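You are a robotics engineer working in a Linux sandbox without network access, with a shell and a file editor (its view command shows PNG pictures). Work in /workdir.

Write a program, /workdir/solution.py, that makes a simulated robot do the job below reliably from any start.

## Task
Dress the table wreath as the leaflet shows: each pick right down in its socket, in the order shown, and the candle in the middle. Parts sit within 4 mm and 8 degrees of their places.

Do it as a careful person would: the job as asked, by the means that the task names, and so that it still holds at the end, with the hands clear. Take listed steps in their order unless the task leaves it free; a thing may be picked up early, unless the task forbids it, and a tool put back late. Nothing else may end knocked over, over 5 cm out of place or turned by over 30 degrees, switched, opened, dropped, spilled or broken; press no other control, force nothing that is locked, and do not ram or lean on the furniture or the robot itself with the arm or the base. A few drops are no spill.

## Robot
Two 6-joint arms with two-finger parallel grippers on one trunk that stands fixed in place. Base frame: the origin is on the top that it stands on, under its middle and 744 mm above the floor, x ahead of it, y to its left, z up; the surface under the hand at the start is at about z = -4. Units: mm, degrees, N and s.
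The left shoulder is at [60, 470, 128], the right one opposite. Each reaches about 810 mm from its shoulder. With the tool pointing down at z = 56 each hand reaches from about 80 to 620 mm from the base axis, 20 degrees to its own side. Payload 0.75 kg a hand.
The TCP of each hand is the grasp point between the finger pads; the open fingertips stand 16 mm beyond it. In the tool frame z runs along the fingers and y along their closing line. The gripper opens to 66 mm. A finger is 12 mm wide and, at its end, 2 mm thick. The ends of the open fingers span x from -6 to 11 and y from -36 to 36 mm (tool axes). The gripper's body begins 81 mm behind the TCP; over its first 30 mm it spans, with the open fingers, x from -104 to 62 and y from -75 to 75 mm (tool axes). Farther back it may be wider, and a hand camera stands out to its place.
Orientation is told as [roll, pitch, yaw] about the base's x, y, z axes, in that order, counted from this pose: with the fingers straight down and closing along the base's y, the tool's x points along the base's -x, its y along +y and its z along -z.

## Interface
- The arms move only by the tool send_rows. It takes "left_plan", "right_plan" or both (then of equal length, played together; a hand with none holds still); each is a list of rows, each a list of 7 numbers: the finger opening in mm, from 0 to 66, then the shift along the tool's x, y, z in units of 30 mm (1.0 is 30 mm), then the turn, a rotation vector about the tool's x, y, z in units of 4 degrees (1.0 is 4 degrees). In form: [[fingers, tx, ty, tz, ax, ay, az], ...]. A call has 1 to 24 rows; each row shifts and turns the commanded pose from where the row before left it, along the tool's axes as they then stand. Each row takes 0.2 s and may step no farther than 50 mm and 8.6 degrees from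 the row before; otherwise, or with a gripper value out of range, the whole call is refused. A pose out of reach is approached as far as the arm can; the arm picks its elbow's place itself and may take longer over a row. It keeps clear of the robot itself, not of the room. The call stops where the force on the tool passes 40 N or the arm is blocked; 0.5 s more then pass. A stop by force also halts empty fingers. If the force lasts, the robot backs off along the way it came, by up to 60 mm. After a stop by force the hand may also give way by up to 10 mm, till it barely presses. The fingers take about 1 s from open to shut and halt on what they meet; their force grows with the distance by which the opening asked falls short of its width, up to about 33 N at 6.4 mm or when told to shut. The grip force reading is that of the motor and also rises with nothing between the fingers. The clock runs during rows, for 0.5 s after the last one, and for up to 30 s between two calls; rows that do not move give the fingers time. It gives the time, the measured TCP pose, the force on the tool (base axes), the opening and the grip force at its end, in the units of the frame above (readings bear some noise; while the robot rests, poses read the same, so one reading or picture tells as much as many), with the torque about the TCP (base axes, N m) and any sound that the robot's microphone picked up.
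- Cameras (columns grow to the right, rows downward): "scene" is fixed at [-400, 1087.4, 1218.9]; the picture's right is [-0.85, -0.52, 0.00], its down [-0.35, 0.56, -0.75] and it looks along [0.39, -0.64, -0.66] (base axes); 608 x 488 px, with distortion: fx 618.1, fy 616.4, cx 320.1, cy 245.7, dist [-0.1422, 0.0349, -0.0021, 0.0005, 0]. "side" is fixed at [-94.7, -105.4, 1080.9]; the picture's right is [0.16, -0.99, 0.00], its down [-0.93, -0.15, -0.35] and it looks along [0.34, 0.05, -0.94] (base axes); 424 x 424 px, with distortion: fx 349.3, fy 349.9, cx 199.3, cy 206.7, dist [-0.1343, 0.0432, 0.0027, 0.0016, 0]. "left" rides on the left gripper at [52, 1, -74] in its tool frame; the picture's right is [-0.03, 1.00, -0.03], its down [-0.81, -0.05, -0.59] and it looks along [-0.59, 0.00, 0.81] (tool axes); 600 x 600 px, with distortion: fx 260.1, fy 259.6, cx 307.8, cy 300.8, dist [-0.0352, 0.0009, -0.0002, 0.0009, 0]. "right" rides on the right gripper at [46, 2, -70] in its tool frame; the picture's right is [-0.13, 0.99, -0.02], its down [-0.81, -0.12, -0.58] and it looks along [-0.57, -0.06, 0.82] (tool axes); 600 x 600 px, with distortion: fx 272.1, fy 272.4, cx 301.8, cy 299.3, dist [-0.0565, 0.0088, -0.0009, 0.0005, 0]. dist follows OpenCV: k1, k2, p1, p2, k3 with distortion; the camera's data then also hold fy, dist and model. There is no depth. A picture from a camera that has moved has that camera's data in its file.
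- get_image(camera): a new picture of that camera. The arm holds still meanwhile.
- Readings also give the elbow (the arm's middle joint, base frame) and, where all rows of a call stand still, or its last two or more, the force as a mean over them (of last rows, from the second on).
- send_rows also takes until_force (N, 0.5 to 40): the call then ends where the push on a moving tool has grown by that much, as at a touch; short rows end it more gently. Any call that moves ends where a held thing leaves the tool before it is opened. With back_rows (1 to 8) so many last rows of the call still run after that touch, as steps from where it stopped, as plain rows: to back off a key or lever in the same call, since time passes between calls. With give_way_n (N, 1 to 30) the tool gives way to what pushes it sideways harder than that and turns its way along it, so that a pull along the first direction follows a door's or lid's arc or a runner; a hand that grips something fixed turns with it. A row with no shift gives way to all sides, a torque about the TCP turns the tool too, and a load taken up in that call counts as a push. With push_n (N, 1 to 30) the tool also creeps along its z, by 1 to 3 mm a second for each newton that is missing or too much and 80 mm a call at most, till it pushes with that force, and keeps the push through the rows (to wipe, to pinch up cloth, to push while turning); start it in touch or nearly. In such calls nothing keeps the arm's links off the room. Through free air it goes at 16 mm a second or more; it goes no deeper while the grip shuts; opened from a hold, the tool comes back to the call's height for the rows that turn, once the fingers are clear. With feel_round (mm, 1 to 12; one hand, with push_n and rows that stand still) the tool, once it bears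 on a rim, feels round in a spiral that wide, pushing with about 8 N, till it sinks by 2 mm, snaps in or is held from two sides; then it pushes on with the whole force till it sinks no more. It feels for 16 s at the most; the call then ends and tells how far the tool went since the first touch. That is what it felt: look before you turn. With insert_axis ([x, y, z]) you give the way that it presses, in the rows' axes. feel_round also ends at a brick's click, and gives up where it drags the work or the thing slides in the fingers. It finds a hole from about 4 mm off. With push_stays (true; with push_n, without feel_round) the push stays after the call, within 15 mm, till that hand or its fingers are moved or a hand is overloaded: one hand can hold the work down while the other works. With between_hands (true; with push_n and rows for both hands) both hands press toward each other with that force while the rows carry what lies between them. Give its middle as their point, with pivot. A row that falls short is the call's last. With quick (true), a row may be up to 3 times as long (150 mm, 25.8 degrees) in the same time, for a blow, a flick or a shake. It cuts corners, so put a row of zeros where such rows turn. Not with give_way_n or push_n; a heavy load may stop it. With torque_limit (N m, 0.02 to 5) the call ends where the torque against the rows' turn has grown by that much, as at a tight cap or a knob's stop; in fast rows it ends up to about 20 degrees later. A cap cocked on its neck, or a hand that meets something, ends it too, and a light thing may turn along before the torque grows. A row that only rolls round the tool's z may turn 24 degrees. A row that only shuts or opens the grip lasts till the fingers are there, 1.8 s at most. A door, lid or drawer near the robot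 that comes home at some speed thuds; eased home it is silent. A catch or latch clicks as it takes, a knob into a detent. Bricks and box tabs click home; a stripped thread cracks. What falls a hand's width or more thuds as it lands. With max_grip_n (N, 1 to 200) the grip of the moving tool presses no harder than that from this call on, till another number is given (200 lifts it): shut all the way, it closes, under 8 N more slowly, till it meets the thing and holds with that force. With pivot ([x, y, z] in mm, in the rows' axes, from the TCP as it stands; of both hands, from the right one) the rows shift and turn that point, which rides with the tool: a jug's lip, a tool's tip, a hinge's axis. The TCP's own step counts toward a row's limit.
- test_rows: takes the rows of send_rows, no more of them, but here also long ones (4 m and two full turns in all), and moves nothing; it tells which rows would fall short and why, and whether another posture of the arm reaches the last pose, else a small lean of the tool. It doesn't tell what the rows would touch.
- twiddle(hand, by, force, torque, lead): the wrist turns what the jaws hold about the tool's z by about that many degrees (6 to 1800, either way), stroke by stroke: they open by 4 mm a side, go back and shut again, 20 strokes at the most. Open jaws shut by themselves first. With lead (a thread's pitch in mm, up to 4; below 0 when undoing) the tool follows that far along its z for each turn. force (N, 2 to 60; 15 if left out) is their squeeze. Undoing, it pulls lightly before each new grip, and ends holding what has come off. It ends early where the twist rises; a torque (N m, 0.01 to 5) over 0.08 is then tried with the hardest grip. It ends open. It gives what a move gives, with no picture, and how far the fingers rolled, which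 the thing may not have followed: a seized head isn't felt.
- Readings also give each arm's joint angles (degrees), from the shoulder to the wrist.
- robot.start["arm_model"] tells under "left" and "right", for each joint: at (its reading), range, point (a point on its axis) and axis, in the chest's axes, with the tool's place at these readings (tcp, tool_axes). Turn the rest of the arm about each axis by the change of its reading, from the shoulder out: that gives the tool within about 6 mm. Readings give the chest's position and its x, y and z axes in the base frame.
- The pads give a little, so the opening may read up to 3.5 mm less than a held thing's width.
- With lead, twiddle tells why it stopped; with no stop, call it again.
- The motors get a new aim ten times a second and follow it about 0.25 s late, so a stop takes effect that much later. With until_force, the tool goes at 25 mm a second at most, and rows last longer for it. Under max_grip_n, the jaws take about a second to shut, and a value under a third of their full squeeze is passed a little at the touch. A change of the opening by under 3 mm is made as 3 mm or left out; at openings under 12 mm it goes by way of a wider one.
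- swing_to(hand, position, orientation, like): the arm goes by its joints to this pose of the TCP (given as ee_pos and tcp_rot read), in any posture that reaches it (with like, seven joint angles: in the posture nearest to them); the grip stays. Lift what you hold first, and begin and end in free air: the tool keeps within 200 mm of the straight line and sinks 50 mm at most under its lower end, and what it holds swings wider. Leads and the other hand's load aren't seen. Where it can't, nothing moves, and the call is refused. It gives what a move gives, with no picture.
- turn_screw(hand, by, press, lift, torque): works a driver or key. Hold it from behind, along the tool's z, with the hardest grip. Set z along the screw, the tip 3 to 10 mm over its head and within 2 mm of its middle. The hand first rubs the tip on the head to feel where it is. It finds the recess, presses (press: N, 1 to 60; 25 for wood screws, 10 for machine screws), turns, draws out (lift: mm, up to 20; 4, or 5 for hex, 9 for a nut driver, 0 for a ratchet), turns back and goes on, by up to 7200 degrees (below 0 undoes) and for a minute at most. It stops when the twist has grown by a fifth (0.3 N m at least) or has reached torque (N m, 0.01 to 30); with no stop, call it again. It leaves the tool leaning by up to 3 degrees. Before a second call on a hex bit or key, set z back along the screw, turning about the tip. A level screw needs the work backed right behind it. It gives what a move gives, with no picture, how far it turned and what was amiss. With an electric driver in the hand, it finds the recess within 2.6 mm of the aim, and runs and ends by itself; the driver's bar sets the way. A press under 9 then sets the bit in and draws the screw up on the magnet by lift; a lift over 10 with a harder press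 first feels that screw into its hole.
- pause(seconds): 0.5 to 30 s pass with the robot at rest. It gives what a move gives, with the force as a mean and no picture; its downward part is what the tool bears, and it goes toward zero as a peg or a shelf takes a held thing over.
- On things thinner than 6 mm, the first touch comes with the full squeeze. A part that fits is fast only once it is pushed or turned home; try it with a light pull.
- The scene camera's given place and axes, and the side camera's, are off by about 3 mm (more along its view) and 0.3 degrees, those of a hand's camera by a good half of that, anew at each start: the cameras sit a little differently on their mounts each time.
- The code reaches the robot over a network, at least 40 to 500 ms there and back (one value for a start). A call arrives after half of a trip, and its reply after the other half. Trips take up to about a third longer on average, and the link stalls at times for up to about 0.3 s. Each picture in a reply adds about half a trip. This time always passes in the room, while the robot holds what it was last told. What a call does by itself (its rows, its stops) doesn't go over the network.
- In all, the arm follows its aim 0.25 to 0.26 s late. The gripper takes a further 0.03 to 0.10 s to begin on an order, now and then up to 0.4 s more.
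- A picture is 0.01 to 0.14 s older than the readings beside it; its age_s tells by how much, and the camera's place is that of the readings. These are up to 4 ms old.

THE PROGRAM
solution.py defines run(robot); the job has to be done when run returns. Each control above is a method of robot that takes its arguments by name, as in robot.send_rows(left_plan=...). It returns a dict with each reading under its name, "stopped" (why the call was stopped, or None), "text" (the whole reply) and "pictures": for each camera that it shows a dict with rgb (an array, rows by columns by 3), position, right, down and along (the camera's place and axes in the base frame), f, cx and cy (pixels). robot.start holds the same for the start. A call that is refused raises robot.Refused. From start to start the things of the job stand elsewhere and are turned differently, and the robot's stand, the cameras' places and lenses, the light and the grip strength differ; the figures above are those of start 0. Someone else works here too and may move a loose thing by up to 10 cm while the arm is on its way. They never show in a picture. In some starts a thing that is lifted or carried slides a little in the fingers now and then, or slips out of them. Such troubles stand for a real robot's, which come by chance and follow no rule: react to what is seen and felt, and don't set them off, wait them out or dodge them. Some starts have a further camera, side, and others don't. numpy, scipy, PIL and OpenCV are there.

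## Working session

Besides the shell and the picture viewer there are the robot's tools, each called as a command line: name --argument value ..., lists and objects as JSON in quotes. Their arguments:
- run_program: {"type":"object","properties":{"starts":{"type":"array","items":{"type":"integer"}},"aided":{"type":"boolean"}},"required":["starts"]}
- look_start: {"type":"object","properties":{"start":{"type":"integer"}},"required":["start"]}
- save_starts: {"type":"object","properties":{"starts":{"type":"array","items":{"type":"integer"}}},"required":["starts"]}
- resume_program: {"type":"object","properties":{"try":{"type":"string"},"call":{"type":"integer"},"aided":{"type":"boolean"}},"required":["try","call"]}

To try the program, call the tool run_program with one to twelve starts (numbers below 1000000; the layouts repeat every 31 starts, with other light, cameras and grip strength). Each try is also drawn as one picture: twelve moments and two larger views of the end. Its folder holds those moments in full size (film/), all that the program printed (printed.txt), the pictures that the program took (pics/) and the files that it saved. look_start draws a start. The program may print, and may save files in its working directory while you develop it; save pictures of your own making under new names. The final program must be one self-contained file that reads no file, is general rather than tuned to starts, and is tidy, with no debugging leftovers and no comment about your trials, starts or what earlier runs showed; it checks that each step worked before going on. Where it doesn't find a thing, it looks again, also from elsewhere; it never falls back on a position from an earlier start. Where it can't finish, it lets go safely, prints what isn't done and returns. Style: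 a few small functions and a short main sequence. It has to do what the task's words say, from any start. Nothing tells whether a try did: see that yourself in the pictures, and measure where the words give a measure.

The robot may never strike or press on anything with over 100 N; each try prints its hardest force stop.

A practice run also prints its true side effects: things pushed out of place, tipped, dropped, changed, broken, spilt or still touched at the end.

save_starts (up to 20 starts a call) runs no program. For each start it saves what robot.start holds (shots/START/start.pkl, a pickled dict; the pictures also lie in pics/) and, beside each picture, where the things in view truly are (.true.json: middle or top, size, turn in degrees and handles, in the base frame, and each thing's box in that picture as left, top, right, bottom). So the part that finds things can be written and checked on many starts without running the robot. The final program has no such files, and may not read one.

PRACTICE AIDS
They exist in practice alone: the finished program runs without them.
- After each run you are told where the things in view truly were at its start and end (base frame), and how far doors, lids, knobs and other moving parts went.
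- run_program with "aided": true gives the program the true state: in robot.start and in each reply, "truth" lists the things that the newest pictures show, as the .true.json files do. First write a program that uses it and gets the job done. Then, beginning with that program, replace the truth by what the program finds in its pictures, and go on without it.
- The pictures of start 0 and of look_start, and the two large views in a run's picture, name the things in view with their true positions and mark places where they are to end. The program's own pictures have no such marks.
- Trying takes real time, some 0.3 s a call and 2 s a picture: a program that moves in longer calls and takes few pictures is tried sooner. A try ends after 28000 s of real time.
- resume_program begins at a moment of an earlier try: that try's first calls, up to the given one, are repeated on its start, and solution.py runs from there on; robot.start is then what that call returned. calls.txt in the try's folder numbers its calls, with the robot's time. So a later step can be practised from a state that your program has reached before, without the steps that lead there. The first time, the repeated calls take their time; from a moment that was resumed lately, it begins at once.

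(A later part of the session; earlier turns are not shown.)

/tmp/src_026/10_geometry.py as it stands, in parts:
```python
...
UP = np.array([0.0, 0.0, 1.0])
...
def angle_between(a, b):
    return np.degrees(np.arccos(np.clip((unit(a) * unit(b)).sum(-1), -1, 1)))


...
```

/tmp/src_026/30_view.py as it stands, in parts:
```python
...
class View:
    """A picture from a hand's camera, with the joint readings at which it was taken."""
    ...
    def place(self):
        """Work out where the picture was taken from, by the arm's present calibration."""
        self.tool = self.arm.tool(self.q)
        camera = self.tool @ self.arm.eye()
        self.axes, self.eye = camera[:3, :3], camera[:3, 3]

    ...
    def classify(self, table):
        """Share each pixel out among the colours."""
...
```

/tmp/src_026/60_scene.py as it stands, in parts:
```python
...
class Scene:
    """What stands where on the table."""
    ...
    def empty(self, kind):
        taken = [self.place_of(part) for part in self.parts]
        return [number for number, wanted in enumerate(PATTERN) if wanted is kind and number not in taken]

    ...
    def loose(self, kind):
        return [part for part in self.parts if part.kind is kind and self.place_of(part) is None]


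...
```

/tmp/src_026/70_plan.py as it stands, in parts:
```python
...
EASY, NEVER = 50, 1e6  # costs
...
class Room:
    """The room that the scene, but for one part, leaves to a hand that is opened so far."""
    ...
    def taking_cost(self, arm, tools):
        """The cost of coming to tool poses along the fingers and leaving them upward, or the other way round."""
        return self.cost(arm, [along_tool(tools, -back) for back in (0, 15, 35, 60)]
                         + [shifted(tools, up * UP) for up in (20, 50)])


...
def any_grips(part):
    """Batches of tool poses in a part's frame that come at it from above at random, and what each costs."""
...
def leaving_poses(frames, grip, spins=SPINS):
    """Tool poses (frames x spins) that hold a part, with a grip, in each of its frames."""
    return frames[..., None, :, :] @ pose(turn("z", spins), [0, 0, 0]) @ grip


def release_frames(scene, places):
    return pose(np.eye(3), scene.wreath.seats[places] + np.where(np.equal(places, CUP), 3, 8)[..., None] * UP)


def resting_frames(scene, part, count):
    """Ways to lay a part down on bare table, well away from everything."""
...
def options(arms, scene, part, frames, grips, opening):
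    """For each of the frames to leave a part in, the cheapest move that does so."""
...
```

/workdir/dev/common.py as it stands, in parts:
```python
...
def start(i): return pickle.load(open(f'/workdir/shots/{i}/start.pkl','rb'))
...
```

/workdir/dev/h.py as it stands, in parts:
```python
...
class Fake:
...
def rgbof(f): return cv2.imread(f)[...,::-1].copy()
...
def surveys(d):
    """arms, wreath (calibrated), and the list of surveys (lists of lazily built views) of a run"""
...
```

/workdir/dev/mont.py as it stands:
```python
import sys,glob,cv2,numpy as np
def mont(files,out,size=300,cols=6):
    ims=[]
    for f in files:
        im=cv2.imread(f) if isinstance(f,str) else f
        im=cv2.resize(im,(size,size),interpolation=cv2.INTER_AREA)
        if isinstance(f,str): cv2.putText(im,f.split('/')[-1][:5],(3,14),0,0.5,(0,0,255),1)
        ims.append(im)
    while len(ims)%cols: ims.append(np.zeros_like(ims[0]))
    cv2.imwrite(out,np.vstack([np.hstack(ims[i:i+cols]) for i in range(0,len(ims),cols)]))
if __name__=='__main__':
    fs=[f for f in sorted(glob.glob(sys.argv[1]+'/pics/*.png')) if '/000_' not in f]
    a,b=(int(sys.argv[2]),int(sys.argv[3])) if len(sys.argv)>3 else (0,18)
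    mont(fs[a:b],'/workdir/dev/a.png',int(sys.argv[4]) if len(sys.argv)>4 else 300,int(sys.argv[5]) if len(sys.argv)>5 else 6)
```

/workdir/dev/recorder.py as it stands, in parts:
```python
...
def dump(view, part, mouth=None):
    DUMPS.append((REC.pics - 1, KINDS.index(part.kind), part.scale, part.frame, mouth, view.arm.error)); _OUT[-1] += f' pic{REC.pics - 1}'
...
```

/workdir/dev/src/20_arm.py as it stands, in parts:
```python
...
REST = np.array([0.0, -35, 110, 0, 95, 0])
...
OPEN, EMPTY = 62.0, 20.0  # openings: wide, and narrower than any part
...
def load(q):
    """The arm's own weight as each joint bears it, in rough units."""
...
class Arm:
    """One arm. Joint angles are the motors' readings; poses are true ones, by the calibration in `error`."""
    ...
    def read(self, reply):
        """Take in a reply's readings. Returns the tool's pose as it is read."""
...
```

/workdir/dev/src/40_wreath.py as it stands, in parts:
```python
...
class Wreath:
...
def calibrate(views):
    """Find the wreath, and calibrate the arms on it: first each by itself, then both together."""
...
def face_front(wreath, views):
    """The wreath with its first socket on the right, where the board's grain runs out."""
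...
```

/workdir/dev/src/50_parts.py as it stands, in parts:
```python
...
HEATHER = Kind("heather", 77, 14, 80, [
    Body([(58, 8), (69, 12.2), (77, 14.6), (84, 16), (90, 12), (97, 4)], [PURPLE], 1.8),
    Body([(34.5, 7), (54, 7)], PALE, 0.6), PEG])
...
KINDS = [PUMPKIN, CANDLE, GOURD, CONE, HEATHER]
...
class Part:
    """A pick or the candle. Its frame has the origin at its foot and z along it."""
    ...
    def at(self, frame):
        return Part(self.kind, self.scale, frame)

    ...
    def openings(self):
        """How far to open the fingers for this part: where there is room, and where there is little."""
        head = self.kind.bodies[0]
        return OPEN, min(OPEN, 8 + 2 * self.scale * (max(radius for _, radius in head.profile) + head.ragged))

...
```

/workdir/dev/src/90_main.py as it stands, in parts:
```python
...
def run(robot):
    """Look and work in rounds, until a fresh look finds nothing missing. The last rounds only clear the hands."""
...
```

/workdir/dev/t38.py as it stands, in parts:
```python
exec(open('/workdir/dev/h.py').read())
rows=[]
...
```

View /workdir/dev/a.png

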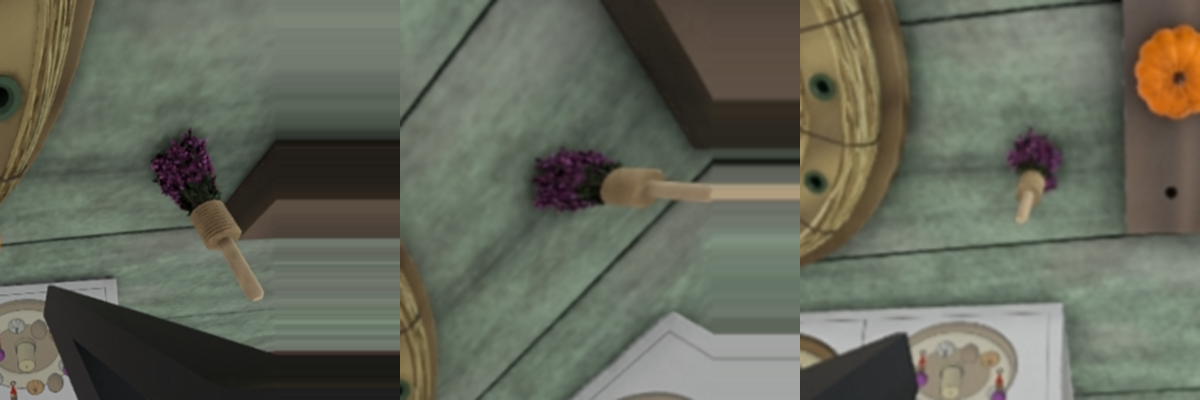

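save_starts --starts '[342]'

```text
shots/342: start.pkl, pics/000_scene.true.json, pics/000_right.true.json, pics/000_left.true.json, pics/000_side.true.json
```

```bash
cd /workdir && cat >> dev/h.py <<'E'

def final_surveys(run):
    """Like surveys(), for a final-build run; needs shots/START/start.pkl"""
    d='/workdir/runs/'+run;st=pickle.load(open(f"/workdir/shots/{run.split('start')[1]}/start.pkl",'rb'))
    arms={n:Arm(Fake(st),n) for n in('left','right')}
    fs=[f for f in sorted(glob.glob(d+'/pics/*.png'),key=lambda f:int(os.path.basename(f).split('_')[0])) if '/000_' not in f]
    num=[int(os.path.basename(f).split('_')[0]) for f in fs];side=[f.split('_')[-1][:-4] for f in fs]
    def view(i):
        a=arms[side[i]];a.opening=OPEN;return View(a,dict(json.load(open(fs[i][:-3]+'json')),rgb=rgbof(fs[i])))
    S=[i for i in range(len(fs)-21) if side[i:i+22]==['left']*11+['right']*11 and num[i+21]-num[i]<90]
    if not os.path.exists(d+'/cal.pkl'):
        vs=[view(i) for i in range(22)];W=calibrate(vs)
        for v in vs: v.place()
        pickle.dump((face_front(W,vs).values,[a.error for a in arms.values()]),open(d+'/cal.pkl','wb'))
    w,es=pickle.load(open(d+'/cal.pkl','rb'))
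    for a,e in zip(arms.values(),es): a.error=e
    W=Wreath(w)
    for i in (0,11): view(i).classify(W.table)
    return list(arms.values()),W,S,lambda i:view(i).classify(W.table)
E
cat > dev/t39.py <<'E'
exec(open('/workdir/dev/h.py').read())
import builtins
def print(*a):
    if 'heather' in str(a[:2]) or a[0]=='>': builtins.print(*a)
arms,W,S,view=final_surveys('040_start342');print('>',S)
out=[]
for s in (S[0],S[1],S[5]):
    vs=[view(i) for i in range(s,s+22)];sc=Scene(W,vs,out[-1].parts if out else ());out.append(sc)
pickle.dump(([a.error for a in arms],[(sc.wreath.values,sc.fixtures,sc.holders,[(KINDS.index(p.kind),p.scale,p.frame) for p in sc.parts],sc.bare) for sc in out]),open('/workdir/dev/sc342.pkl','wb'))
for sc in out[1:]:
    part,=sc.loose(HEATHER);print('>',part.middle,part.axis,sc.table,part.scale)
    for op in part.openings():
        room=Room(sc,op,but=part);g,fuss=any_grips(part)
        for a in arms:
            c=room.taking_cost(a,part.frame@g);print('>',op,a.name,'reachable',(c<NEVER).sum(),'peg ok',(fuss<NEVER).sum(),'both',(c+fuss<NEVER).sum(),np.sort((c+fuss).ravel())[:3])
        rests=resting_frames(sc,part,40);m=options(arms,sc,part,rests,any_grips,op);print('>','rests',sorted(round(x.cost) for x in m if x.cost<NEVER))
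        for x in m:
            if x.cost<NEVER: print('>','  onward',min(map(price,options(arms,sc,part.at(x.rests[0]),release_frames(sc,sc.empty(HEATHER)),placing_grips,OPEN))))
E
python3 dev/t39.py | cut -c1-200
```

```text
> [0, 114, 136, 158, 180, 202, 224, 246, 268, 290, 312, 334, 356, 378, 400, 422, 444, 466, 488, 510, 532, 554]
  found heather [([366.0, -235.0, 67.0], 6, 0.67), ([434.0, -238.0, 68.0], 4, 0.66), ([461.0, 173.0, 7.0], 177, 0.63)]
  found heather [([460.0, 174.0, 7.0], 177, 0.63), ([284.0, 55.0, 83.0], 0, 0.68), ([329.0, -123.0, 83.0], 1, 0.66)]
  found heather [([284.0, 55.0, 83.0], 0, 0.68), ([328.0, -123.0, 84.0], 2, 0.66), ([459.0, 174.0, 9.0], 175, 0.65)]
> [460.4  173.62   7.37] [-0.05 -0.01 -1.  ] -9.563774878758338 0.9627766311026162
> 62.0 left reachable 598 peg ok 2972 both 556 [4.94 4.96 4.96]
> 62.0 right reachable 0 peg ok 2972 both 0 [1000000.02 1000000.03 1000000.03]
> rests []
> 42.27484806725314 left reachable 735 peg ok 2950 both 661 [4.9  4.91 4.92]
> 42.27484806725314 right reachable 0 peg ok 2950 both 0 [1000000.02 1000000.04 1000000.05]
> rests []
> [459.46 173.62   8.67] [-0.07 -0.01 -1.  ] -9.563774878758338 0.9627766311026162
> 62.0 left reachable 754 peg ok 2973 both 683 [4.29 4.33 4.34]
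> 62.0 right reachable 0 peg ok 2973 both 0 [1000000.01 1000000.01 1000000.03]
> rests []
> 42.27484806725314 left reachable 1027 peg ok 2956 both 915 [4.26 4.26 4.27]
> 42.27484806725314 right reachable 0 peg ok 2956 both 0 [1000000.02 1000000.04 1000000.05]
> rests []
```

```bash
cd /workdir && cat > dev/s342.py <<'E'
exec(open('/workdir/dev/h.py').read())
errs,scs=pickle.load(open('/workdir/dev/sc342.pkl','rb'));st=pickle.load(open('/workdir/shots/342/start.pkl','rb'))
arms=[Arm(Fake(st),n) for n in('left','right')]
for a,e in zip(arms,errs): a.error=e;a.q=REST
def scene_of(k):
    w,fx,ho,ps,bare=scs[k];sc=Scene.__new__(Scene);sc.wreath=Wreath(w);sc.scale,sc.table=sc.wreath.scale,sc.wreath.table
    sc.fixtures,sc.holders,sc.bare=fx,ho,bare;sc.parts=[Part(KINDS[k],s,f) for k,s,f in ps];return sc
E
cat > dev/t40.py <<'E'
exec(open('/workdir/dev/s342.py').read())
sc=scene_of(1);part,=sc.loose(HEATHER);a=arms[0]
room=Room(sc,OPEN,but=part);g,fuss=any_grips(part);c=room.taking_cost(a,part.frame@g)+fuss
lean=angle_between((part.frame@g)[...,:3,2],-UP)
print('feasible leans',np.histogram(lean[c<NEVER],np.arange(0,70,10))[0],'chosen',np.histogram(lean[np.arange(300),c.argmin(1)][c.min(1)<NEVER],np.arange(0,70,10))[0])
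rests=resting_frames(sc,part,40);print(rests[:12,:3,3].round().tolist())
G=g[c<NEVER];L=lean[c<NEVER];o=np.argsort(-L)[:60:4]
for k in o:
    r=room.taking_cost(a,leaving_poses(rests,G[k]));print(round(L[k]),round(c[c<NEVER][k]),(r<NEVER).sum(),r.min().round())
E
python3 dev/t40.py
```

```text
Traceback (most recent call last):
  File "/workdir/dev/t40.py", line 5, in <module>
    print('feasible leans',np.histogram(lean[c<NEVER],np.arange(0,70,10))[0],'chosen',np.histogram(lean[np.arange(300),c.argmin(1)][c.min(1)<NEVER],np.arange(0,70,10))[0])
                                                                                                   ~~~~^^^^^^^^^^^^^^^^^^^^^^^^^^^^
IndexError: shape mismatch: indexing arrays could not be broadcast together with shapes (300,) (12,) 
```

```bash
cd /workdir && cmp solution.py dev/final_040.py && sed -i 's/np.arange(300)/np.arange(12)/' dev/t40.py && python3 dev/t40.py | cut -c1-260
```

```text
feasible leans [387 109  20   9   2   0] chosen [10  2  0  0  0  0]
[[128.0, -308.0, 29.0], [171.0, 152.0, 29.0], [434.0, -496.0, 13.0], [99.0, -229.0, -6.0], [417.0, -343.0, 13.0], [170.0, -36.0, -4.0], [151.0, 190.0, -4.0], [125.0, 169.0, -6.0], [370.0, -483.0, -4.0], [72.0, 171.0, 13.0], [232.0, 233.0, -6.0], [470.0, -483.0
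43 8 10 1.0
34 7 10 1.0
32 6 6 3.0
29 5 0 1000000.0
26 6 0 1000000.0
24 9 0 1000000.0
22 6 0 1000000.0
21 7 0 1000000.0
20 8 0 1000000.0
19 7 0 1000000.0
18 7 0 1000000.0
18 5 0 1000000.0
17 6 0 1000000.0
16 6 0 1000000.0
15 5 0 1000000.0
```

```bash
cd /workdir && ls dev/src && cat dev/src/70_plan.py && cat dev/s342.py dev/t40.py dev/ed.py dev/build.sh
```

```text
10_geometry.py
20_arm.py
30_view.py
40_wreath.py
50_parts.py
60_scene.py
70_plan.py
80_skills.py
90_main.py


# ---------------------------------------------------------------- planning

Move = namedtuple("Move", "cost arm part grip opening place rests")
SPINS, FINE_SPINS = np.arange(0, 360, 15), np.arange(0, 360, 5)
EASY, NEVER = 50, 1e6  # costs


def hand_balls(opening):
    """Balls (x, y, z, radius) that fill the hand; the large ones include a margin."""
    balls = [(50, 0, -80, 20), (35, 0, -102, 22), (-10, 0, -118, 34), (-92, 0, -117, 37), (-62, 0, -117, 34),
             (0, 0, -160, 42), (0, 0, -205, 46)] + [(x, y, -89, 19) for x in (-19, 1) for y in range(-66, 67, 22)]
    for z in (15, 10, 3, -6, -17, -30, -46, -64):
        thick, low, high = (np.interp(z, FINGER[:, 0], column) for column in FINGER.T[1:])
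        balls += [(x, side * (opening + thick) / 2, z, 0.58 * thick) for side in (1, -1)
                  for x in np.linspace(low + thick / 2, high - thick / 2, 3 if z > 0 else 2)]
    return np.array(balls, float)


def along_tool(tool, by):
    return shifted(tool, by * tool[..., :3, 2])


class Room:
    """The room that the scene, but for one part, leaves to a hand that is opened so far."""

    def __init__(self, scene, opening=OPEN, but=None):
        self.tree, self.table, self.balls = scene.obstacles(but), scene.table, hand_balls(opening)

    def gaps(self, arm, q):
        """The room round each ball of the hand and forearm, for many postures."""
        elbow, wrist, tool = arm.true_links(q)
        centres = np.concatenate([carry(tool, self.balls[:, :3]), np.linspace(elbow, wrist, 6, axis=-2)], -2)
        nearest = self.tree.query(centres, eps=0.03, distance_upper_bound=75)[0]
        return np.minimum(nearest, centres[..., 2] - self.table) - np.r_[self.balls[:, 3], [44] * 6]

    def cost(self, arm, stages):
        """How cramped it is for the arm to take each of many tool poses through some stages; NEVER if it can't."""
        tools = np.reshape(stages, (len(stages), -1, 4, 4))
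        postures = arm.joints(tools)
        spare, swing = slack(postures).min(0), np.ptp(postures, axis=0).max(-1)
        cost = np.where((spare > 1) & (swing < 45), 4 * np.exp(-abs(spare) / 7) + swing / 20, NEVER)
        cost += 20 * np.exp(-length(postures[..., None, :] - arm.shunned).min(0) / 20).sum(-1)
        for q in postures:
            if (fine := cost < NEVER).any():
                gaps = self.gaps(arm, q[fine])
                cost[fine] += np.where(gaps.min(-1) > 0.5, 1.5 * np.exp(-abs(gaps) / 3).sum(-1), NEVER)
                cost[fine] += 40 * np.exp(-berth(q[fine]) / 4)
        return cost.reshape(np.shape(stages)[1:-2])

    def taking_cost(self, arm, tools):
        """The cost of coming to tool poses along the fingers and leaving them upward, or the other way round."""
        return self.cost(arm, [along_tool(tools, -back) for back in (0, 15, 35, 60)]
                         + [shifted(tools, up * UP) for up in (20, 50)])


def hold_point(part):
    return (62 if part.kind is CANDLE else part.kind.middle) * part.scale * UP


def placing_grips(part):
    """Tool poses in a part's frame (styles x spins) that let the camera see its foot, and what each costs."""
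    lean, back = grid([27, 33, 39, 46, 54, 62], [1, 6]).T[..., None]
    return along_tool(leaning(hold_point(part), SPINS, lean), -back[..., None]), abs(lean - 34) / 8 + back / 3


def any_grips(part):
    """Batches of tool poses in a part's frame that come at it from above at random, and what each costs."""
    heading, lean, spin, back = RANDOM.uniform(0, [360, 60, 360, 8], (300, 12, 4)).T
    grips = pose(part.frame[:3, :3].T @ turn("ZYZ", heading, 180 - lean, spin), hold_point(part))
    skew = abs(90 - angle_between(grips[..., :3, 1], UP))
    peg_in_way = (skew > (8 if part.kind is CANDLE else 50)) | (grips[..., 2, :3] @ [-0.55, 0, 0.83] > 0.92)
    return along_tool(grips, -back[..., None]), skew ** 2 / 100 + back / 2 + NEVER * peg_in_way


def leaving_poses(frames, grip, spins=SPINS):
    """Tool poses (frames x spins) that hold a part, with a grip, in each of its frames."""
    return frames[..., None, :, :] @ pose(turn("z", spins), [0, 0, 0]) @ grip


def release_frames(scene, places):
    return pose(np.eye(3), scene.wreath.seats[places] + np.where(np.equal(places, CUP), 3, 8)[..., None] * UP)


def resting_frames(scene, part, count):
    """Ways to lay a part down on bare table, well away from everything."""
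    spots = scene.bare[(abs(scene.bare[:, :2] - [290, 0]) < [190, 450]).all(-1)]
    room = np.minimum(scene.obstacles(but=part).query(spots + 20 * UP)[0], 90)
    spots = spots[RANDOM.choice(len(spots), count, p=room ** 8 / (room ** 8).sum())]
    tilts = part.kind.lying * RANDOM.choice([0.7, 0.85, 1, 1, 1, 1.15, 1.3], count)
    axes = turn("ZY", RANDOM.uniform(0, 360, count), tilts)[..., 2]
    parts = [part.about(spot, axis) for spot, axis in zip(spots, axes)]
    return np.array([shifted(laid.frame, (scene.table + 1 - laid.cloud()[:, 2].min()) * UP) for laid in parts])


def toppling(part, frames):
    """The cost of letting a part go in frames, other than those in which it stands or lies by itself."""
    tilt = angle_between(frames[..., :3, 2], UP)
    return np.minimum(tilt, abs(tilt - part.kind.lying)) / 2


def options(arms, scene, part, frames, grips, opening):
    """For each of the frames to leave a part in, the cheapest move that does so."""
    best = [Move(NEVER, None, part, None, opening, None, frame[None]) for frame in frames]
    room, (styles, fuss) = Room(scene, opening, but=part), grips(part)
    for arm in arms:
        for style, costs in zip(styles, room.taking_cost(arm, part.frame @ styles) + fuss + (OPEN - opening) / 4):
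            if costs.min() < max(move.cost for move in best):
                grip = style[costs.argmin()]
                for k, cost in enumerate(costs.min() + room.taking_cost(arm, leaving_poses(frames, grip)).min(-1)):
                    if cost < best[k].cost:
                        best[k] = best[k]._replace(cost=cost, arm=arm, grip=grip)
    return best


def price(move):
    return move.cost


def detours(arms, scene, part, goals):
    """Some moves that lay a part down so that a fresh grip takes it to one of its goals."""
    rests, moves = resting_frames(scene, part, 40), []
    for move in sorted((move for opening in part.openings()
                        for move in options(arms, scene, part, rests, any_grips, opening)), key=price):
        if move.cost < NEVER and len(moves) < 10:
            onward = min(map(price, options(arms, scene, part.at(move.rests[0]), goals, placing_grips, OPEN)))
            if onward < EASY / 2:
                moves.append(move._replace(cost=EASY + move.cost + onward + toppling(part, move.rests[0])))
    return moves


def plan(arms, scene, kind):
    """The next move for a kind of part: to its place, or else to where it can be gripped afresh."""
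    parts, places = scene.loose(kind), scene.empty(kind)
    if not parts:
        raise Trouble(f"no loose {kind.name} is seen")
    goals = release_frames(scene, places)
    table = [[min(pair, key=price) for pair in zip(*(options(arms, scene, part, goals, placing_grips, opening)
                                                     for opening in part.openings()))] for part in parts]
    costs = [list(map(price, row)) for row in table]
    print("  costs", np.minimum(costs, 999).round(1).tolist())  #D
    moves = [table[i][j]._replace(place=places[j]) for i, j in zip(*linear_sum_assignment(costs))]
    for tries, part in enumerate(parts * 4):
        if min(map(price, moves)) > EASY * (1 + tries):
            moves += detours(arms, scene, part, goals)
    if min(map(price, moves)) >= NEVER:
        raise Trouble(f"there is no way to take a {kind.name} to its place")
    return min(moves, key=price)


def travel(arm, goal, scene):
    """Swing the arm to a posture, by a way that keeps it and what it holds clear of everything."""
    room = Room(scene, arm.opening)
    if arm.held:
        room.balls = np.vstack([room.balls, np.insert(arm.held.cloud(6), 3, 4, axis=1)])
    wanted = min(room.gaps(arm, np.array([arm.q, goal])).min() - 2, 20)
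    routes = []
    for attempt in range(120):
        raised = [arm.q, goal] - np.array([0, 8, 1, 0, 0, 0]) * min(attempt, 3)
        stops = raised + RANDOM.normal(size=(2, 6)) * np.clip(attempt - 3, 0, 40) / 2
        stops[:, 2] = np.minimum(stops[:, 2], 130)  # folded farther, the hand comes near the shoulder
        stops = [arm.q, *np.clip(stops, *JOINT_RANGE), goal] if attempt else [arm.q, goal]
        path = np.vstack([np.linspace(a, b, 2 + int(abs(b - a).max() / 2)) for a, b in zip(stops, stops[1:])])
        far = np.minimum(abs(path - arm.q).max(-1), abs(path - goal).max(-1))
        outreach = length(links(path)[1][:, :2]) - 20  # rows can't take the wrist over the shoulder
        gaps = np.minimum(room.gaps(arm, path).min(-1), outreach)
        routes.append(((gaps - np.minimum(wanted + far, 25)).min(), stops[1:]))
        if routes[-1][0] > 0:
            break
    spare, stops = max(routes, key=lambda route: route[0])
    if attempt > 3: print("      route", attempt, round(spare, 1), round(wanted, 1))  #D
    if spare < -12:
        raise Trouble("the way is not clear")
    arm.sweep(*stops)
exec(open('/workdir/dev/h.py').read())
errs,scs=pickle.load(open('/workdir/dev/sc342.pkl','rb'));st=pickle.load(open('/workdir/shots/342/start.pkl','rb'))
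arms=[Arm(Fake(st),n) for n in('left','right')]
for a,e in zip(arms,errs): a.error=e;a.q=REST
def scene_of(k):
    w,fx,ho,ps,bare=scs[k];sc=Scene.__new__(Scene);sc.wreath=Wreath(w);sc.scale,sc.table=sc.wreath.scale,sc.wreath.table
    sc.fixtures,sc.holders,sc.bare=fx,ho,bare;sc.parts=[Part(KINDS[k],s,f) for k,s,f in ps];return sc
exec(open('/workdir/dev/s342.py').read())
sc=scene_of(1);part,=sc.loose(HEATHER);a=arms[0]
room=Room(sc,OPEN,but=part);g,fuss=any_grips(part);c=room.taking_cost(a,part.frame@g)+fuss
lean=angle_between((part.frame@g)[...,:3,2],-UP)
print('feasible leans',np.histogram(lean[c<NEVER],np.arange(0,70,10))[0],'chosen',np.histogram(lean[np.arange(12),c.argmin(1)][c.min(1)<NEVER],np.arange(0,70,10))[0])
rests=resting_frames(sc,part,40);print(rests[:12,:3,3].round().tolist())
G=g[c<NEVER];L=lean[c<NEVER];o=np.argsort(-L)[:60:4]
for k in o:
    r=room.taking_cost(a,leaving_poses(rests,G[k]));print(round(L[k]),round(c[c<NEVER][k]),(r<NEVER).sum(),r.min().round())
def sub(f,a,b,cnt=1):
    f='/workdir/dev/src/'+f+'.py';s=open(f).read(); assert a in s,(f,a); open(f,'w').write(s.replace(a,b,cnt))
def between(f,a,b,new):
    f='/workdir/dev/src/'+f+'.py';s=open(f).read(); i=s.index(a); j=s.index(b,i) if b else len(s); open(f,'w').write(s[:i]+new+s[j:])
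#!/bin/sh
cd /workdir
if [ "$1" = final ]; then cat dev/src/*.py | grep -v '#D$' > solution.py; else cat dev/src/*.py dev/recorder.py > solution.py; fi
python3 -c "import ast;ast.parse(open('/workdir/solution.py').read())" && wc -l solution.py
```

```bash
cd /workdir && cat dev/src/80_skills.py dev/src/90_main.py; cat dev/h.py
```

```text
# ---------------------------------------------------------------- handling

def look(arm, scene):
    return arm.look().classify(scene.table)


def side_look(arm, scene, part, direction):
    """A close picture of a part from well aside of a direction."""
    heading, lean, back = grid(SPINS, [0, 15, 30], [90, 130, 180]).T
    tools = along_tool(leaning(part.middle, heading, lean), -back[:, None])
    apart = angle_between((tools @ arm.eye())[:, :3, 3] - part.middle, direction)
    cost = Room(scene).cost(arm, [tools, shifted(tools, -20 * UP)])
    travel(arm, arm.joints(tools[np.argmin(cost + abs(apart - 50) / 5 + back / 40)]), scene)
    arm.grip(OPEN)
    return look(arm, scene)


def approach(scene, move):
    """Look closely at a part from two sides, ending just short of it. Returns the part as it is then seen."""
    arm, part, before = move.arm, move.part, along_tool(move.part.frame @ move.grip, -60)
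    fallen = part.kind is CANDLE and part.axis[2] < 0.5
    aside = side_look(arm, scene, part, part.axis if fallen else (before @ arm.eye())[:3, 3] - part.middle)
    arm.grip(move.opening)
    travel(arm, arm.joints(before), scene)
    part, plain = recognise(part, [aside, look(arm, scene)], scene)
    print("    close", part.middle - move.part.middle, part.axis, round(plain, 2), check(part, scene))  #D
    if plain < 0.4:
        raise Trouble(f"the {part.kind.name} is not where it was")
    return wick_up(part, aside) if fallen else part


def regrip(arm, scene, part, move):
    """The best tool pose for taking a part as it is now seen, near the one that was planned."""
    planned = move.part.frame @ move.grip
    tools = leaving_poses(part.frame, move.grip, FINE_SPINS)
    change = np.degrees(Rotation.from_matrix(tools[:, :3, :3] @ planned[:3, :3].T).magnitude())
    cost = Room(scene, move.opening, but=part).taking_cost(arm, tools) + change / 10
    return tools[cost.argmin()] if cost.min() < EASY + 2 * move.cost and change[cost.argmin()] < 35 else None


def take(scene, move):
    """Grip a part and lift it. Returns False if, seen closely, it lies so that the plan won't do."""
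    arm, part = move.arm, approach(scene, move)
    scene.parts[scene.parts.index(move.part)] = part
    tool = regrip(arm, scene, part, move)
    if tool is None or scene.place_of(part) is not None:
        return False
    arm.run_in(tool, TCP, np.outer([-40, -22, -8, -2], tool[:3, 2]))
    seen = fit(part, [look(arm, scene)], scene, trust=(2, 3))[0]
    print("    at", (seen.middle - part.middle) @ tool[:3, :3])  #D
    arm.step(TCP, tool[:3, 3] + seen.middle - part.middle)
    pegged = part.kind is not CANDLE and part.axis[2] > 0.9
    arm.grip(0, 6 if pegged else part.kind.squeeze)  # held lightly, a leaning peg doesn't jam in its hole
    print("    gripped", arm.opening / scene.scale)  #D
    if arm.opening < EMPTY:
        raise Trouble(f"the {part.kind.name} was missed")
    scene.parts.remove(part)
    held = seen.at(np.linalg.inv(arm.tool()) @ seen.frame)
    arm.held = held.about(held.middle * [1, 0, 1], held.axis)
    arm.glide(50 * UP)
    arm.squeeze = part.kind.squeeze
    return True


def refine(view, scene, starts):
    """The best fit of the held part from these starts, in the tool frame, and how plain it is."""
    part, plain = max((fit(start, [view], scene, (4, 3, 2, 1.5, 1.2, 1.2), (1.5, 6)) for start in starts),
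                      key=lambda result: (result[1] - 0.25).sum())
    return part.at(np.linalg.inv(view.tool) @ part.frame), plain.mean()


def measure(view, scene, held):
    """How a part now sits in the hand, where it may have swung or slid down, and how plain that is."""
    results = []
    for slide in (0, 9, 18):
        part = held.at(view.tool @ shifted(held.frame, -slide * held.axis))
        rough = fit(part, [view], scene, (8, 6, 4, 3), (3, 2))[0]
        axis, = likely_axes(rough, [view], unit(rough.axis + RANDOM.uniform(-0.44, 0.44, (1500, 3))), 1)
        results.append(refine(view, scene, [part, rough.about(rough.middle, axis)]))
    return max(results, key=lambda result: result[1] + 0.12 * (result is results[0]))


def has_slid(view, scene, doubt):
    """Whether the held part has shifted in the hand, or is seen less plainly there than doubt allows."""
    held = view.arm.held
    now, plain = refine(view, scene, [held.at(view.tool @ held.frame)])
    note_held(view, now, plain)  #D
    return plain < doubt or length(now.middle - held.middle) > 2 or length(now.foot - held.foot) > 6


def inspect(arm, scene, toward):
    """Hold the part with bare table behind its foot, on the way to a posture, and measure it."""
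    q = np.clip((arm.q + toward) / 2 + RANDOM.normal(size=(6000, 6)) * [25, 20, 25, 25, 25, 50], *JOINT_RANGE)
    tools = arm.tool(q)
    eye, foot = (tools @ arm.eye())[:, :3, 3], (tools @ arm.held.frame)[:, :3, 3]
    ray = unit(foot - eye)
    behind = foot + ray * (scene.table - foot[:, 2:]) / np.minimum(ray[:, 2:], -0.01)
    good = (cKDTree(scene.bare).query(behind)[0] < CELL) & (abs(foot[:, 2] - scene.table - 110) < 60) & (slack(q) > 3)
    good &= (foot[:, 0] > 110) & (ray[:, 2] < -0.6) & ((tools @ arm.held.frame)[:, 2, 2] > 0.5)
    if not good.any():
        raise Trouble("there is no bare table to hold the part over")
    q, room = q[good], Room(scene)
    sight = room.tree.query(np.linspace(foot[good], behind[good], 10))[0].min(0)
    score = np.minimum(sight, 55) + 3 * np.minimum(room.gaps(arm, q).min(-1), 25)
    score -= length(q - toward) / 8 + length(q - arm.q) / 10 + room.cost(arm, [tools[good]])
    travel(arm, q[score.argmax()], scene)
    held, plain = measure(look(arm, scene), scene, arm.held)
    if plain < 0.25:
        raise Trouble(f"the {held.kind.name} is not seen in the hand")
    arm.held = held


def leaving_pose(arm, scene, frames):
    """The best tool pose for leaving the held part in one of these frames."""
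    tools = leaving_poses(frames, np.linalg.inv(arm.held.frame), FINE_SPINS).reshape(-1, 4, 4)
    cost = Room(scene, np.mean(arm.held.openings())).taking_cost(arm, tools)
    cost += toppling(arm.held, tools @ arm.held.frame)
    if cost.min() >= NEVER:
        raise Trouble(f"the {arm.held.kind.name} sits badly in the hand")
    return tools[cost.argmin()]


def lower(arm, point, goal, depths):
    """Take a point on the hand down past a goal by these steps, until it is held up. Returns the depth reached."""
    for depth in depths:
        off = arm.step(point, goal - depth * UP, free=False)
        if off[2] > 2.5:
            arm.step(point, goal - depth * UP + off, free=False)  # stop pressing
            break
    return depth - off[2]


def insert(arm, scene, place):
    """Put the foot of the held part into its socket or the cup. Where it lands on the rim, look and aim again."""
    low = 0  # how much lower than it looked the rim was felt to be
    for attempt, doubt in enumerate(np.linspace(0.3, 0.1, 8)):
        inspect(arm, scene, arm.joints(leaving_pose(arm, scene, release_frames(scene, [place]))))
        goal = release_frames(scene, [place])
        tool, depth = leaving_pose(arm, scene, goal), scene.wreath.mouths[place, 2] - goal[0, 2, 3]
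        travel(arm, arm.joints(shifted(tool, (depth + 36) * UP)), scene)
        arm.run_in(tool, arm.held.foot, np.outer(depth + np.array([28, 22, 17]), UP))
        view = look(arm, scene)
        scene.wreath = follow(scene.wreath, view, 15)
        if has_slid(view, scene, doubt):
            continue
        mouth = scene.wreath.mouths[place]
        mouth = mouth + (mouth - view.eye) * low / (view.eye - mouth)[2] + 0.3 * attempt * level(137.0 * attempt)
        for height in (13, 9.5, 6.5, 4.5, 3.5, 2.5):
            if length(arm.step(arm.held.foot, mouth + height * UP)[:2]) < 0.5 and height < 5:
                break
        reached = lower(arm, arm.held.foot, mouth, np.linspace(0, depth, 8))
        if reached > 8 and not has_slid(look(arm, scene), scene, doubt):
            return
        print("      RETRY", round(reached, 1), "view", unit(mouth - view.eye).round(2).tolist()); dump(look(arm, scene), arm.held.at(arm.tool() @ arm.held.frame), mouth)  #D
        if reached < 5:
            low = np.clip(low + reached - 0.5, -4, 4)
        arm.glide((reached + 30) * UP)
    raise Trouble(f"the {arm.held.kind.name} does not go in")


def let_go(arm, scene, part):
    """Open the hand, draw it back and note where the part has come to rest. Returns it, and how plain that is."""
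    arm.grip(np.mean(part.openings()))
    arm.glide(-55 * arm.tool()[:3, 2])
    seen, plain = fit(part, [look(arm, scene)], scene, trust=(2, 6))
    print("    left", seen.middle - part.middle, seen.axis, round(plain.mean(), 2), check(seen, scene))  #D
    scene.parts.append(seen)
    return seen, plain.mean()


def lay_down(arm, scene, frames):
    """Leave the held part on the table, in one of these frames."""
    tool = leaving_pose(arm, scene, frames)
    travel(arm, arm.joints(shifted(tool, 45 * UP)), scene)
    arm.run_in(tool, TCP, np.outer([25, 12, 6], UP))
    lower(arm, TCP, tool[:3, 3], [-3, 0])
    let_go(arm, scene, arm.held.at(tool @ arm.held.frame))


def put_in(arm, scene, place):
    """Leave the held part in a socket or the cup, and check that it sits there."""
    insert(arm, scene, place)
    part, plain = let_go(arm, scene, arm.held.at(pose(np.eye(3), scene.wreath.seats[place])))
    if plain < 0.3 or scene.place_of(part) != place:
        raise Trouble(f"the {part.kind.name} is not right down in its place")


# ---------------------------------------------------------------- the job

def park(arm, scene):
    if abs(arm.q - REST).max() > 5:
        travel(arm, REST, scene)


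def withdraw(arm, scene):
    """Lay down what the hand still holds, open it and bring it clear."""
    if arm.held and arm.opening > EMPTY:
        with suppress(Trouble):
            arm.glide(25 * UP)
        lay_down(arm, scene, resting_frames(scene, arm.held, 40))
    elif arm.held or arm.tool()[2, 3] < scene.table + 120:
        arm.grip(arm.fingers or min(arm.opening + 12, OPEN))
        with suppress(Trouble):
            arm.glide(-30 * arm.tool()[:3, 2])
    park(arm, scene)


def dress(arms, scene):
    """Put the parts in their places, in the leaflet's order."""
    for _ in range(30):
        if not scene.missing():
            break
        move = plan(arms, scene, scene.missing()[0])
        print(f"MOVE {move.part.kind.name} {move.arm.name} -> {move.place} lean {angle_between(move.grip[:3, 2], -UP):.0f} cost {move.cost:.0f} call {len(REC.log)}")  #D
        for arm in arms:
            if arm is not move.arm:
                park(arm, scene)
        if not take(scene, move):
            continue
        if move.place is None:
            lay_down(move.arm, scene, move.rests)
        else:
            put_in(move.arm, scene, move.place)


def run(robot):
    """Look and work in rounds, until a fresh look finds nothing missing. The last rounds only clear the hands."""
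    arms, scene = [Arm(robot, name) for name in ("left", "right")], None
    undone = "the table could not be looked over"
    for rounds_left in range(24, 0, -1):
        try:
            for arm in arms:
                if scene:
                    withdraw(arm, scene)
                else:
                    arm.sweep(REST)
            scene = survey(arms, scene)
            undone = ", ".join(f"{len(scene.empty(kind))} x {kind.name}" for kind in scene.missing())
            if not undone or rounds_left < 4:
                break
            dress(arms, scene)
        except Trouble as trouble:
            print(f"Trouble: {trouble}.")
            for arm in arms:
                arm.shunned = np.vstack([arm.shunned, arm.q])
    print(f"Not done: {undone}." if undone else "Done: the wreath is dressed.")
"""offline harness"""
import glob,pickle,json,os,sys,time,numpy as np,cv2
np.set_printoptions(precision=2,suppress=True,linewidth=190)
for _f in sorted(glob.glob('/workdir/dev/src/*.py')): exec(compile(open(_f).read(),_f,'exec'))
sys.path.insert(0,'/workdir/dev')
from mont import mont
class Fake:
    def __init__(s,start): s.start=start
def rgbof(f): return cv2.imread(f)[...,::-1].copy()
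def load_run(d):
    d=d if '/' in d else '/workdir/runs/'+d
    L=pickle.load(open(d+'/log.pkl','rb'))
    rob=Fake(L[0][2]);arms={n:Arm(rob,n) for n in('left','right')}
    fs=[f for f in sorted(glob.glob(d+'/pics/*.png'),key=lambda f:int(os.path.basename(f).split('_')[0])) if '/000_' not in f]
    views=[];tr=list(L[0][2].get('truth',[]))
    for (n,kw,o),f in zip([l for l in L if l[0]=='get_image'],fs):
        c=kw['camera'];p=dict(o['pictures'][c],rgb=rgbof(f));v=View(arms[c],p);v.file=f;v.truth=o.get('truth',[]);views.append(v)
        for t in v.truth:
            if not any(t['name']==u['name'] and np.linalg.norm(np.subtract(t['centre'],u['centre']))<5 for u in tr): tr.append(t)
    return list(arms.values()),views,tr
SURVEYS=sorted(os.path.basename(d) for d in glob.glob('/workdir/runs/00[89]_*'))
def load_cal(d):
    arms,views,tr=load_run(d);w,es=pickle.load(open(f'/workdir/runs/{d}/cal.pkl','rb'))
    for a,e in zip(arms,es): a.error=e
    for v in views: v.place();v.classify(Wreath(w).table)
    return arms,views,tr,Wreath(w)
def to_mine(tr,W):
    T=[t for t in tr if 'wreath' in t['name']][0]
    R=turn('z',(W.phase-T['yaw']+15)%30-15)
    return pose(R,W.middle-R@np.r_[T['centre'][:2],T['foot_top_z'][1]])

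PAL=np.float32([(0,120,0),(255,120,0),(0,230,230),(0,140,255),(255,255,255),(0,0,255),(255,0,255),(90,90,90),(120,255,200)])
def paint(v): return np.uint8(v.colour/255.@PAL)
def bgr(v): return np.uint8(v.rgb[...,::-1]).copy()
KN={'pumpkin':PUMPKIN,'gourd':GOURD,'pine':CONE,'heather':HEATHER,'pillar':CANDLE}
HALF={'pu':33,'go':34.5,'pi':41.5,'he':47.5,'ca':40}
def crop(v,p,size=220,span=60,parts=None,img=None,mid=None):
    """virtual pinhole camera looking at the part, with outlines"""
    mid=p.foot+p.axis*HALF[p.kind.name[:2]]*p.scale if mid is None else mid
    z=unit(mid-v.eye);x=unit(np.cross(z,UP+[1e-3,0,0]));y=np.cross(z,x);D=length(mid-v.eye)
    st=np.linspace(-span,span,size);pts=mid+st[None,:,None]*x+st[:,None,None]*y
    im=cv2.remap(bgr(v) if img is None else img,np.float32(v.project(pts)[0]),None,cv2.INTER_CUBIC)
    for q,col in zip([p] if parts is None else parts,[(255,255,0),(0,0,255)]):
        for b in q.kind.bodies:
            r=outline(v,q,b)[0]-v.eye;uv=(np.c_[r@x,r@y]/(r@z)[:,None]*D+span)/(2*span)*(size-1)
            for u in np.round(uv).astype(int):
                if 0<=u.min() and u.max()<size: im[u[1],u[0]]=col
    return im

def surveys(d):
    """arms, wreath (calibrated), and the list of surveys (lists of lazily built views) of a run"""
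    d='/workdir/runs/'+d
    L=pickle.load(open(d+'/log.pkl','rb'));rob=Fake(L[0][2]);arms={n:Arm(rob,n) for n in('left','right')}
    fs=[f for f in sorted(glob.glob(d+'/pics/*.png'),key=lambda f:int(os.path.basename(f).split('_')[0])) if '/000_' not in f]
    P=[];op={}
    for k,(n,kw,o) in enumerate(L):
        if isinstance(o,str): continue
        op={s:o.get(s+'_opening',op.get(s)) for s in arms}
        if n=='get_image': P.append((k,kw['camera'],o,op[kw['camera']]))
    def view(i):
        k,c,o,opening=P[i];arms[c].opening=opening;v=View(arms[c],dict(o['pictures'][c],rgb=rgbof(fs[i])));v.truth=o.get('truth',[]);v.call=k;return v
    S=[i for i in range(len(P)-21) if [p[1] for p in P[i:i+22]]==['left']*11+['right']*11 and P[i+21][0]-P[i][0]<80 and i+21<len(fs)]
    if not os.path.exists(d+'/cal.pkl'):
        vs=[view(i) for i in range(22)];W=calibrate(vs)
        for v in vs: v.place()
        pickle.dump((face_front(W,vs).values,[a.error for a in arms.values()]),open(d+'/cal.pkl','wb'))
    w,es=pickle.load(open(d+'/cal.pkl','rb'))
    for a,e in zip(arms.values(),es): a.error=e
    W=Wreath(w)
    for i in (0,11): view(i).classify(W.table)
    return list(arms.values()),W,S,lambda i:view(i).classify(W.table)
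def truth_of(views):
    tr=[]
    for v in views:
        for t in v.truth:
            if not any(t['name']==u['name'] and np.linalg.norm(np.subtract(t['centre'],u['centre']))<5 for u in tr): tr.append(t)
    return tr

def final_surveys(run):
    """Like surveys(), for a final-build run; needs shots/START/start.pkl"""
    d='/workdir/runs/'+run;st=pickle.load(open(f"/workdir/shots/{run.split('start')[1]}/start.pkl",'rb'))
    arms={n:Arm(Fake(st),n) for n in('left','right')}
    fs=[f for f in sorted(glob.glob(d+'/pics/*.png'),key=lambda f:int(os.path.basename(f).split('_')[0])) if '/000_' not in f]
    num=[int(os.path.basename(f).split('_')[0]) for f in fs];side=[f.split('_')[-1][:-4] for f in fs]
    def view(i):
        a=arms[side[i]];a.opening=OPEN;return View(a,dict(json.load(open(fs[i][:-3]+'json')),rgb=rgbof(fs[i])))
    S=[i for i in range(len(fs)-21) if side[i:i+22]==['left']*11+['right']*11 and num[i+21]-num[i]<90]
    if not os.path.exists(d+'/cal.pkl'):
        vs=[view(i) for i in range(22)];W=calibrate(vs)
        for v in vs: v.place()
        pickle.dump((face_front(W,vs).values,[a.error for a in arms.values()]),open(d+'/cal.pkl','wb'))
    w,es=pickle.load(open(d+'/cal.pkl','rb'))
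    for a,e in zip(arms.values(),es): a.error=e
    W=Wreath(w)
    for i in (0,11): view(i).classify(W.table)
    return list(arms.values()),W,S,lambda i:view(i).classify(W.table)
```

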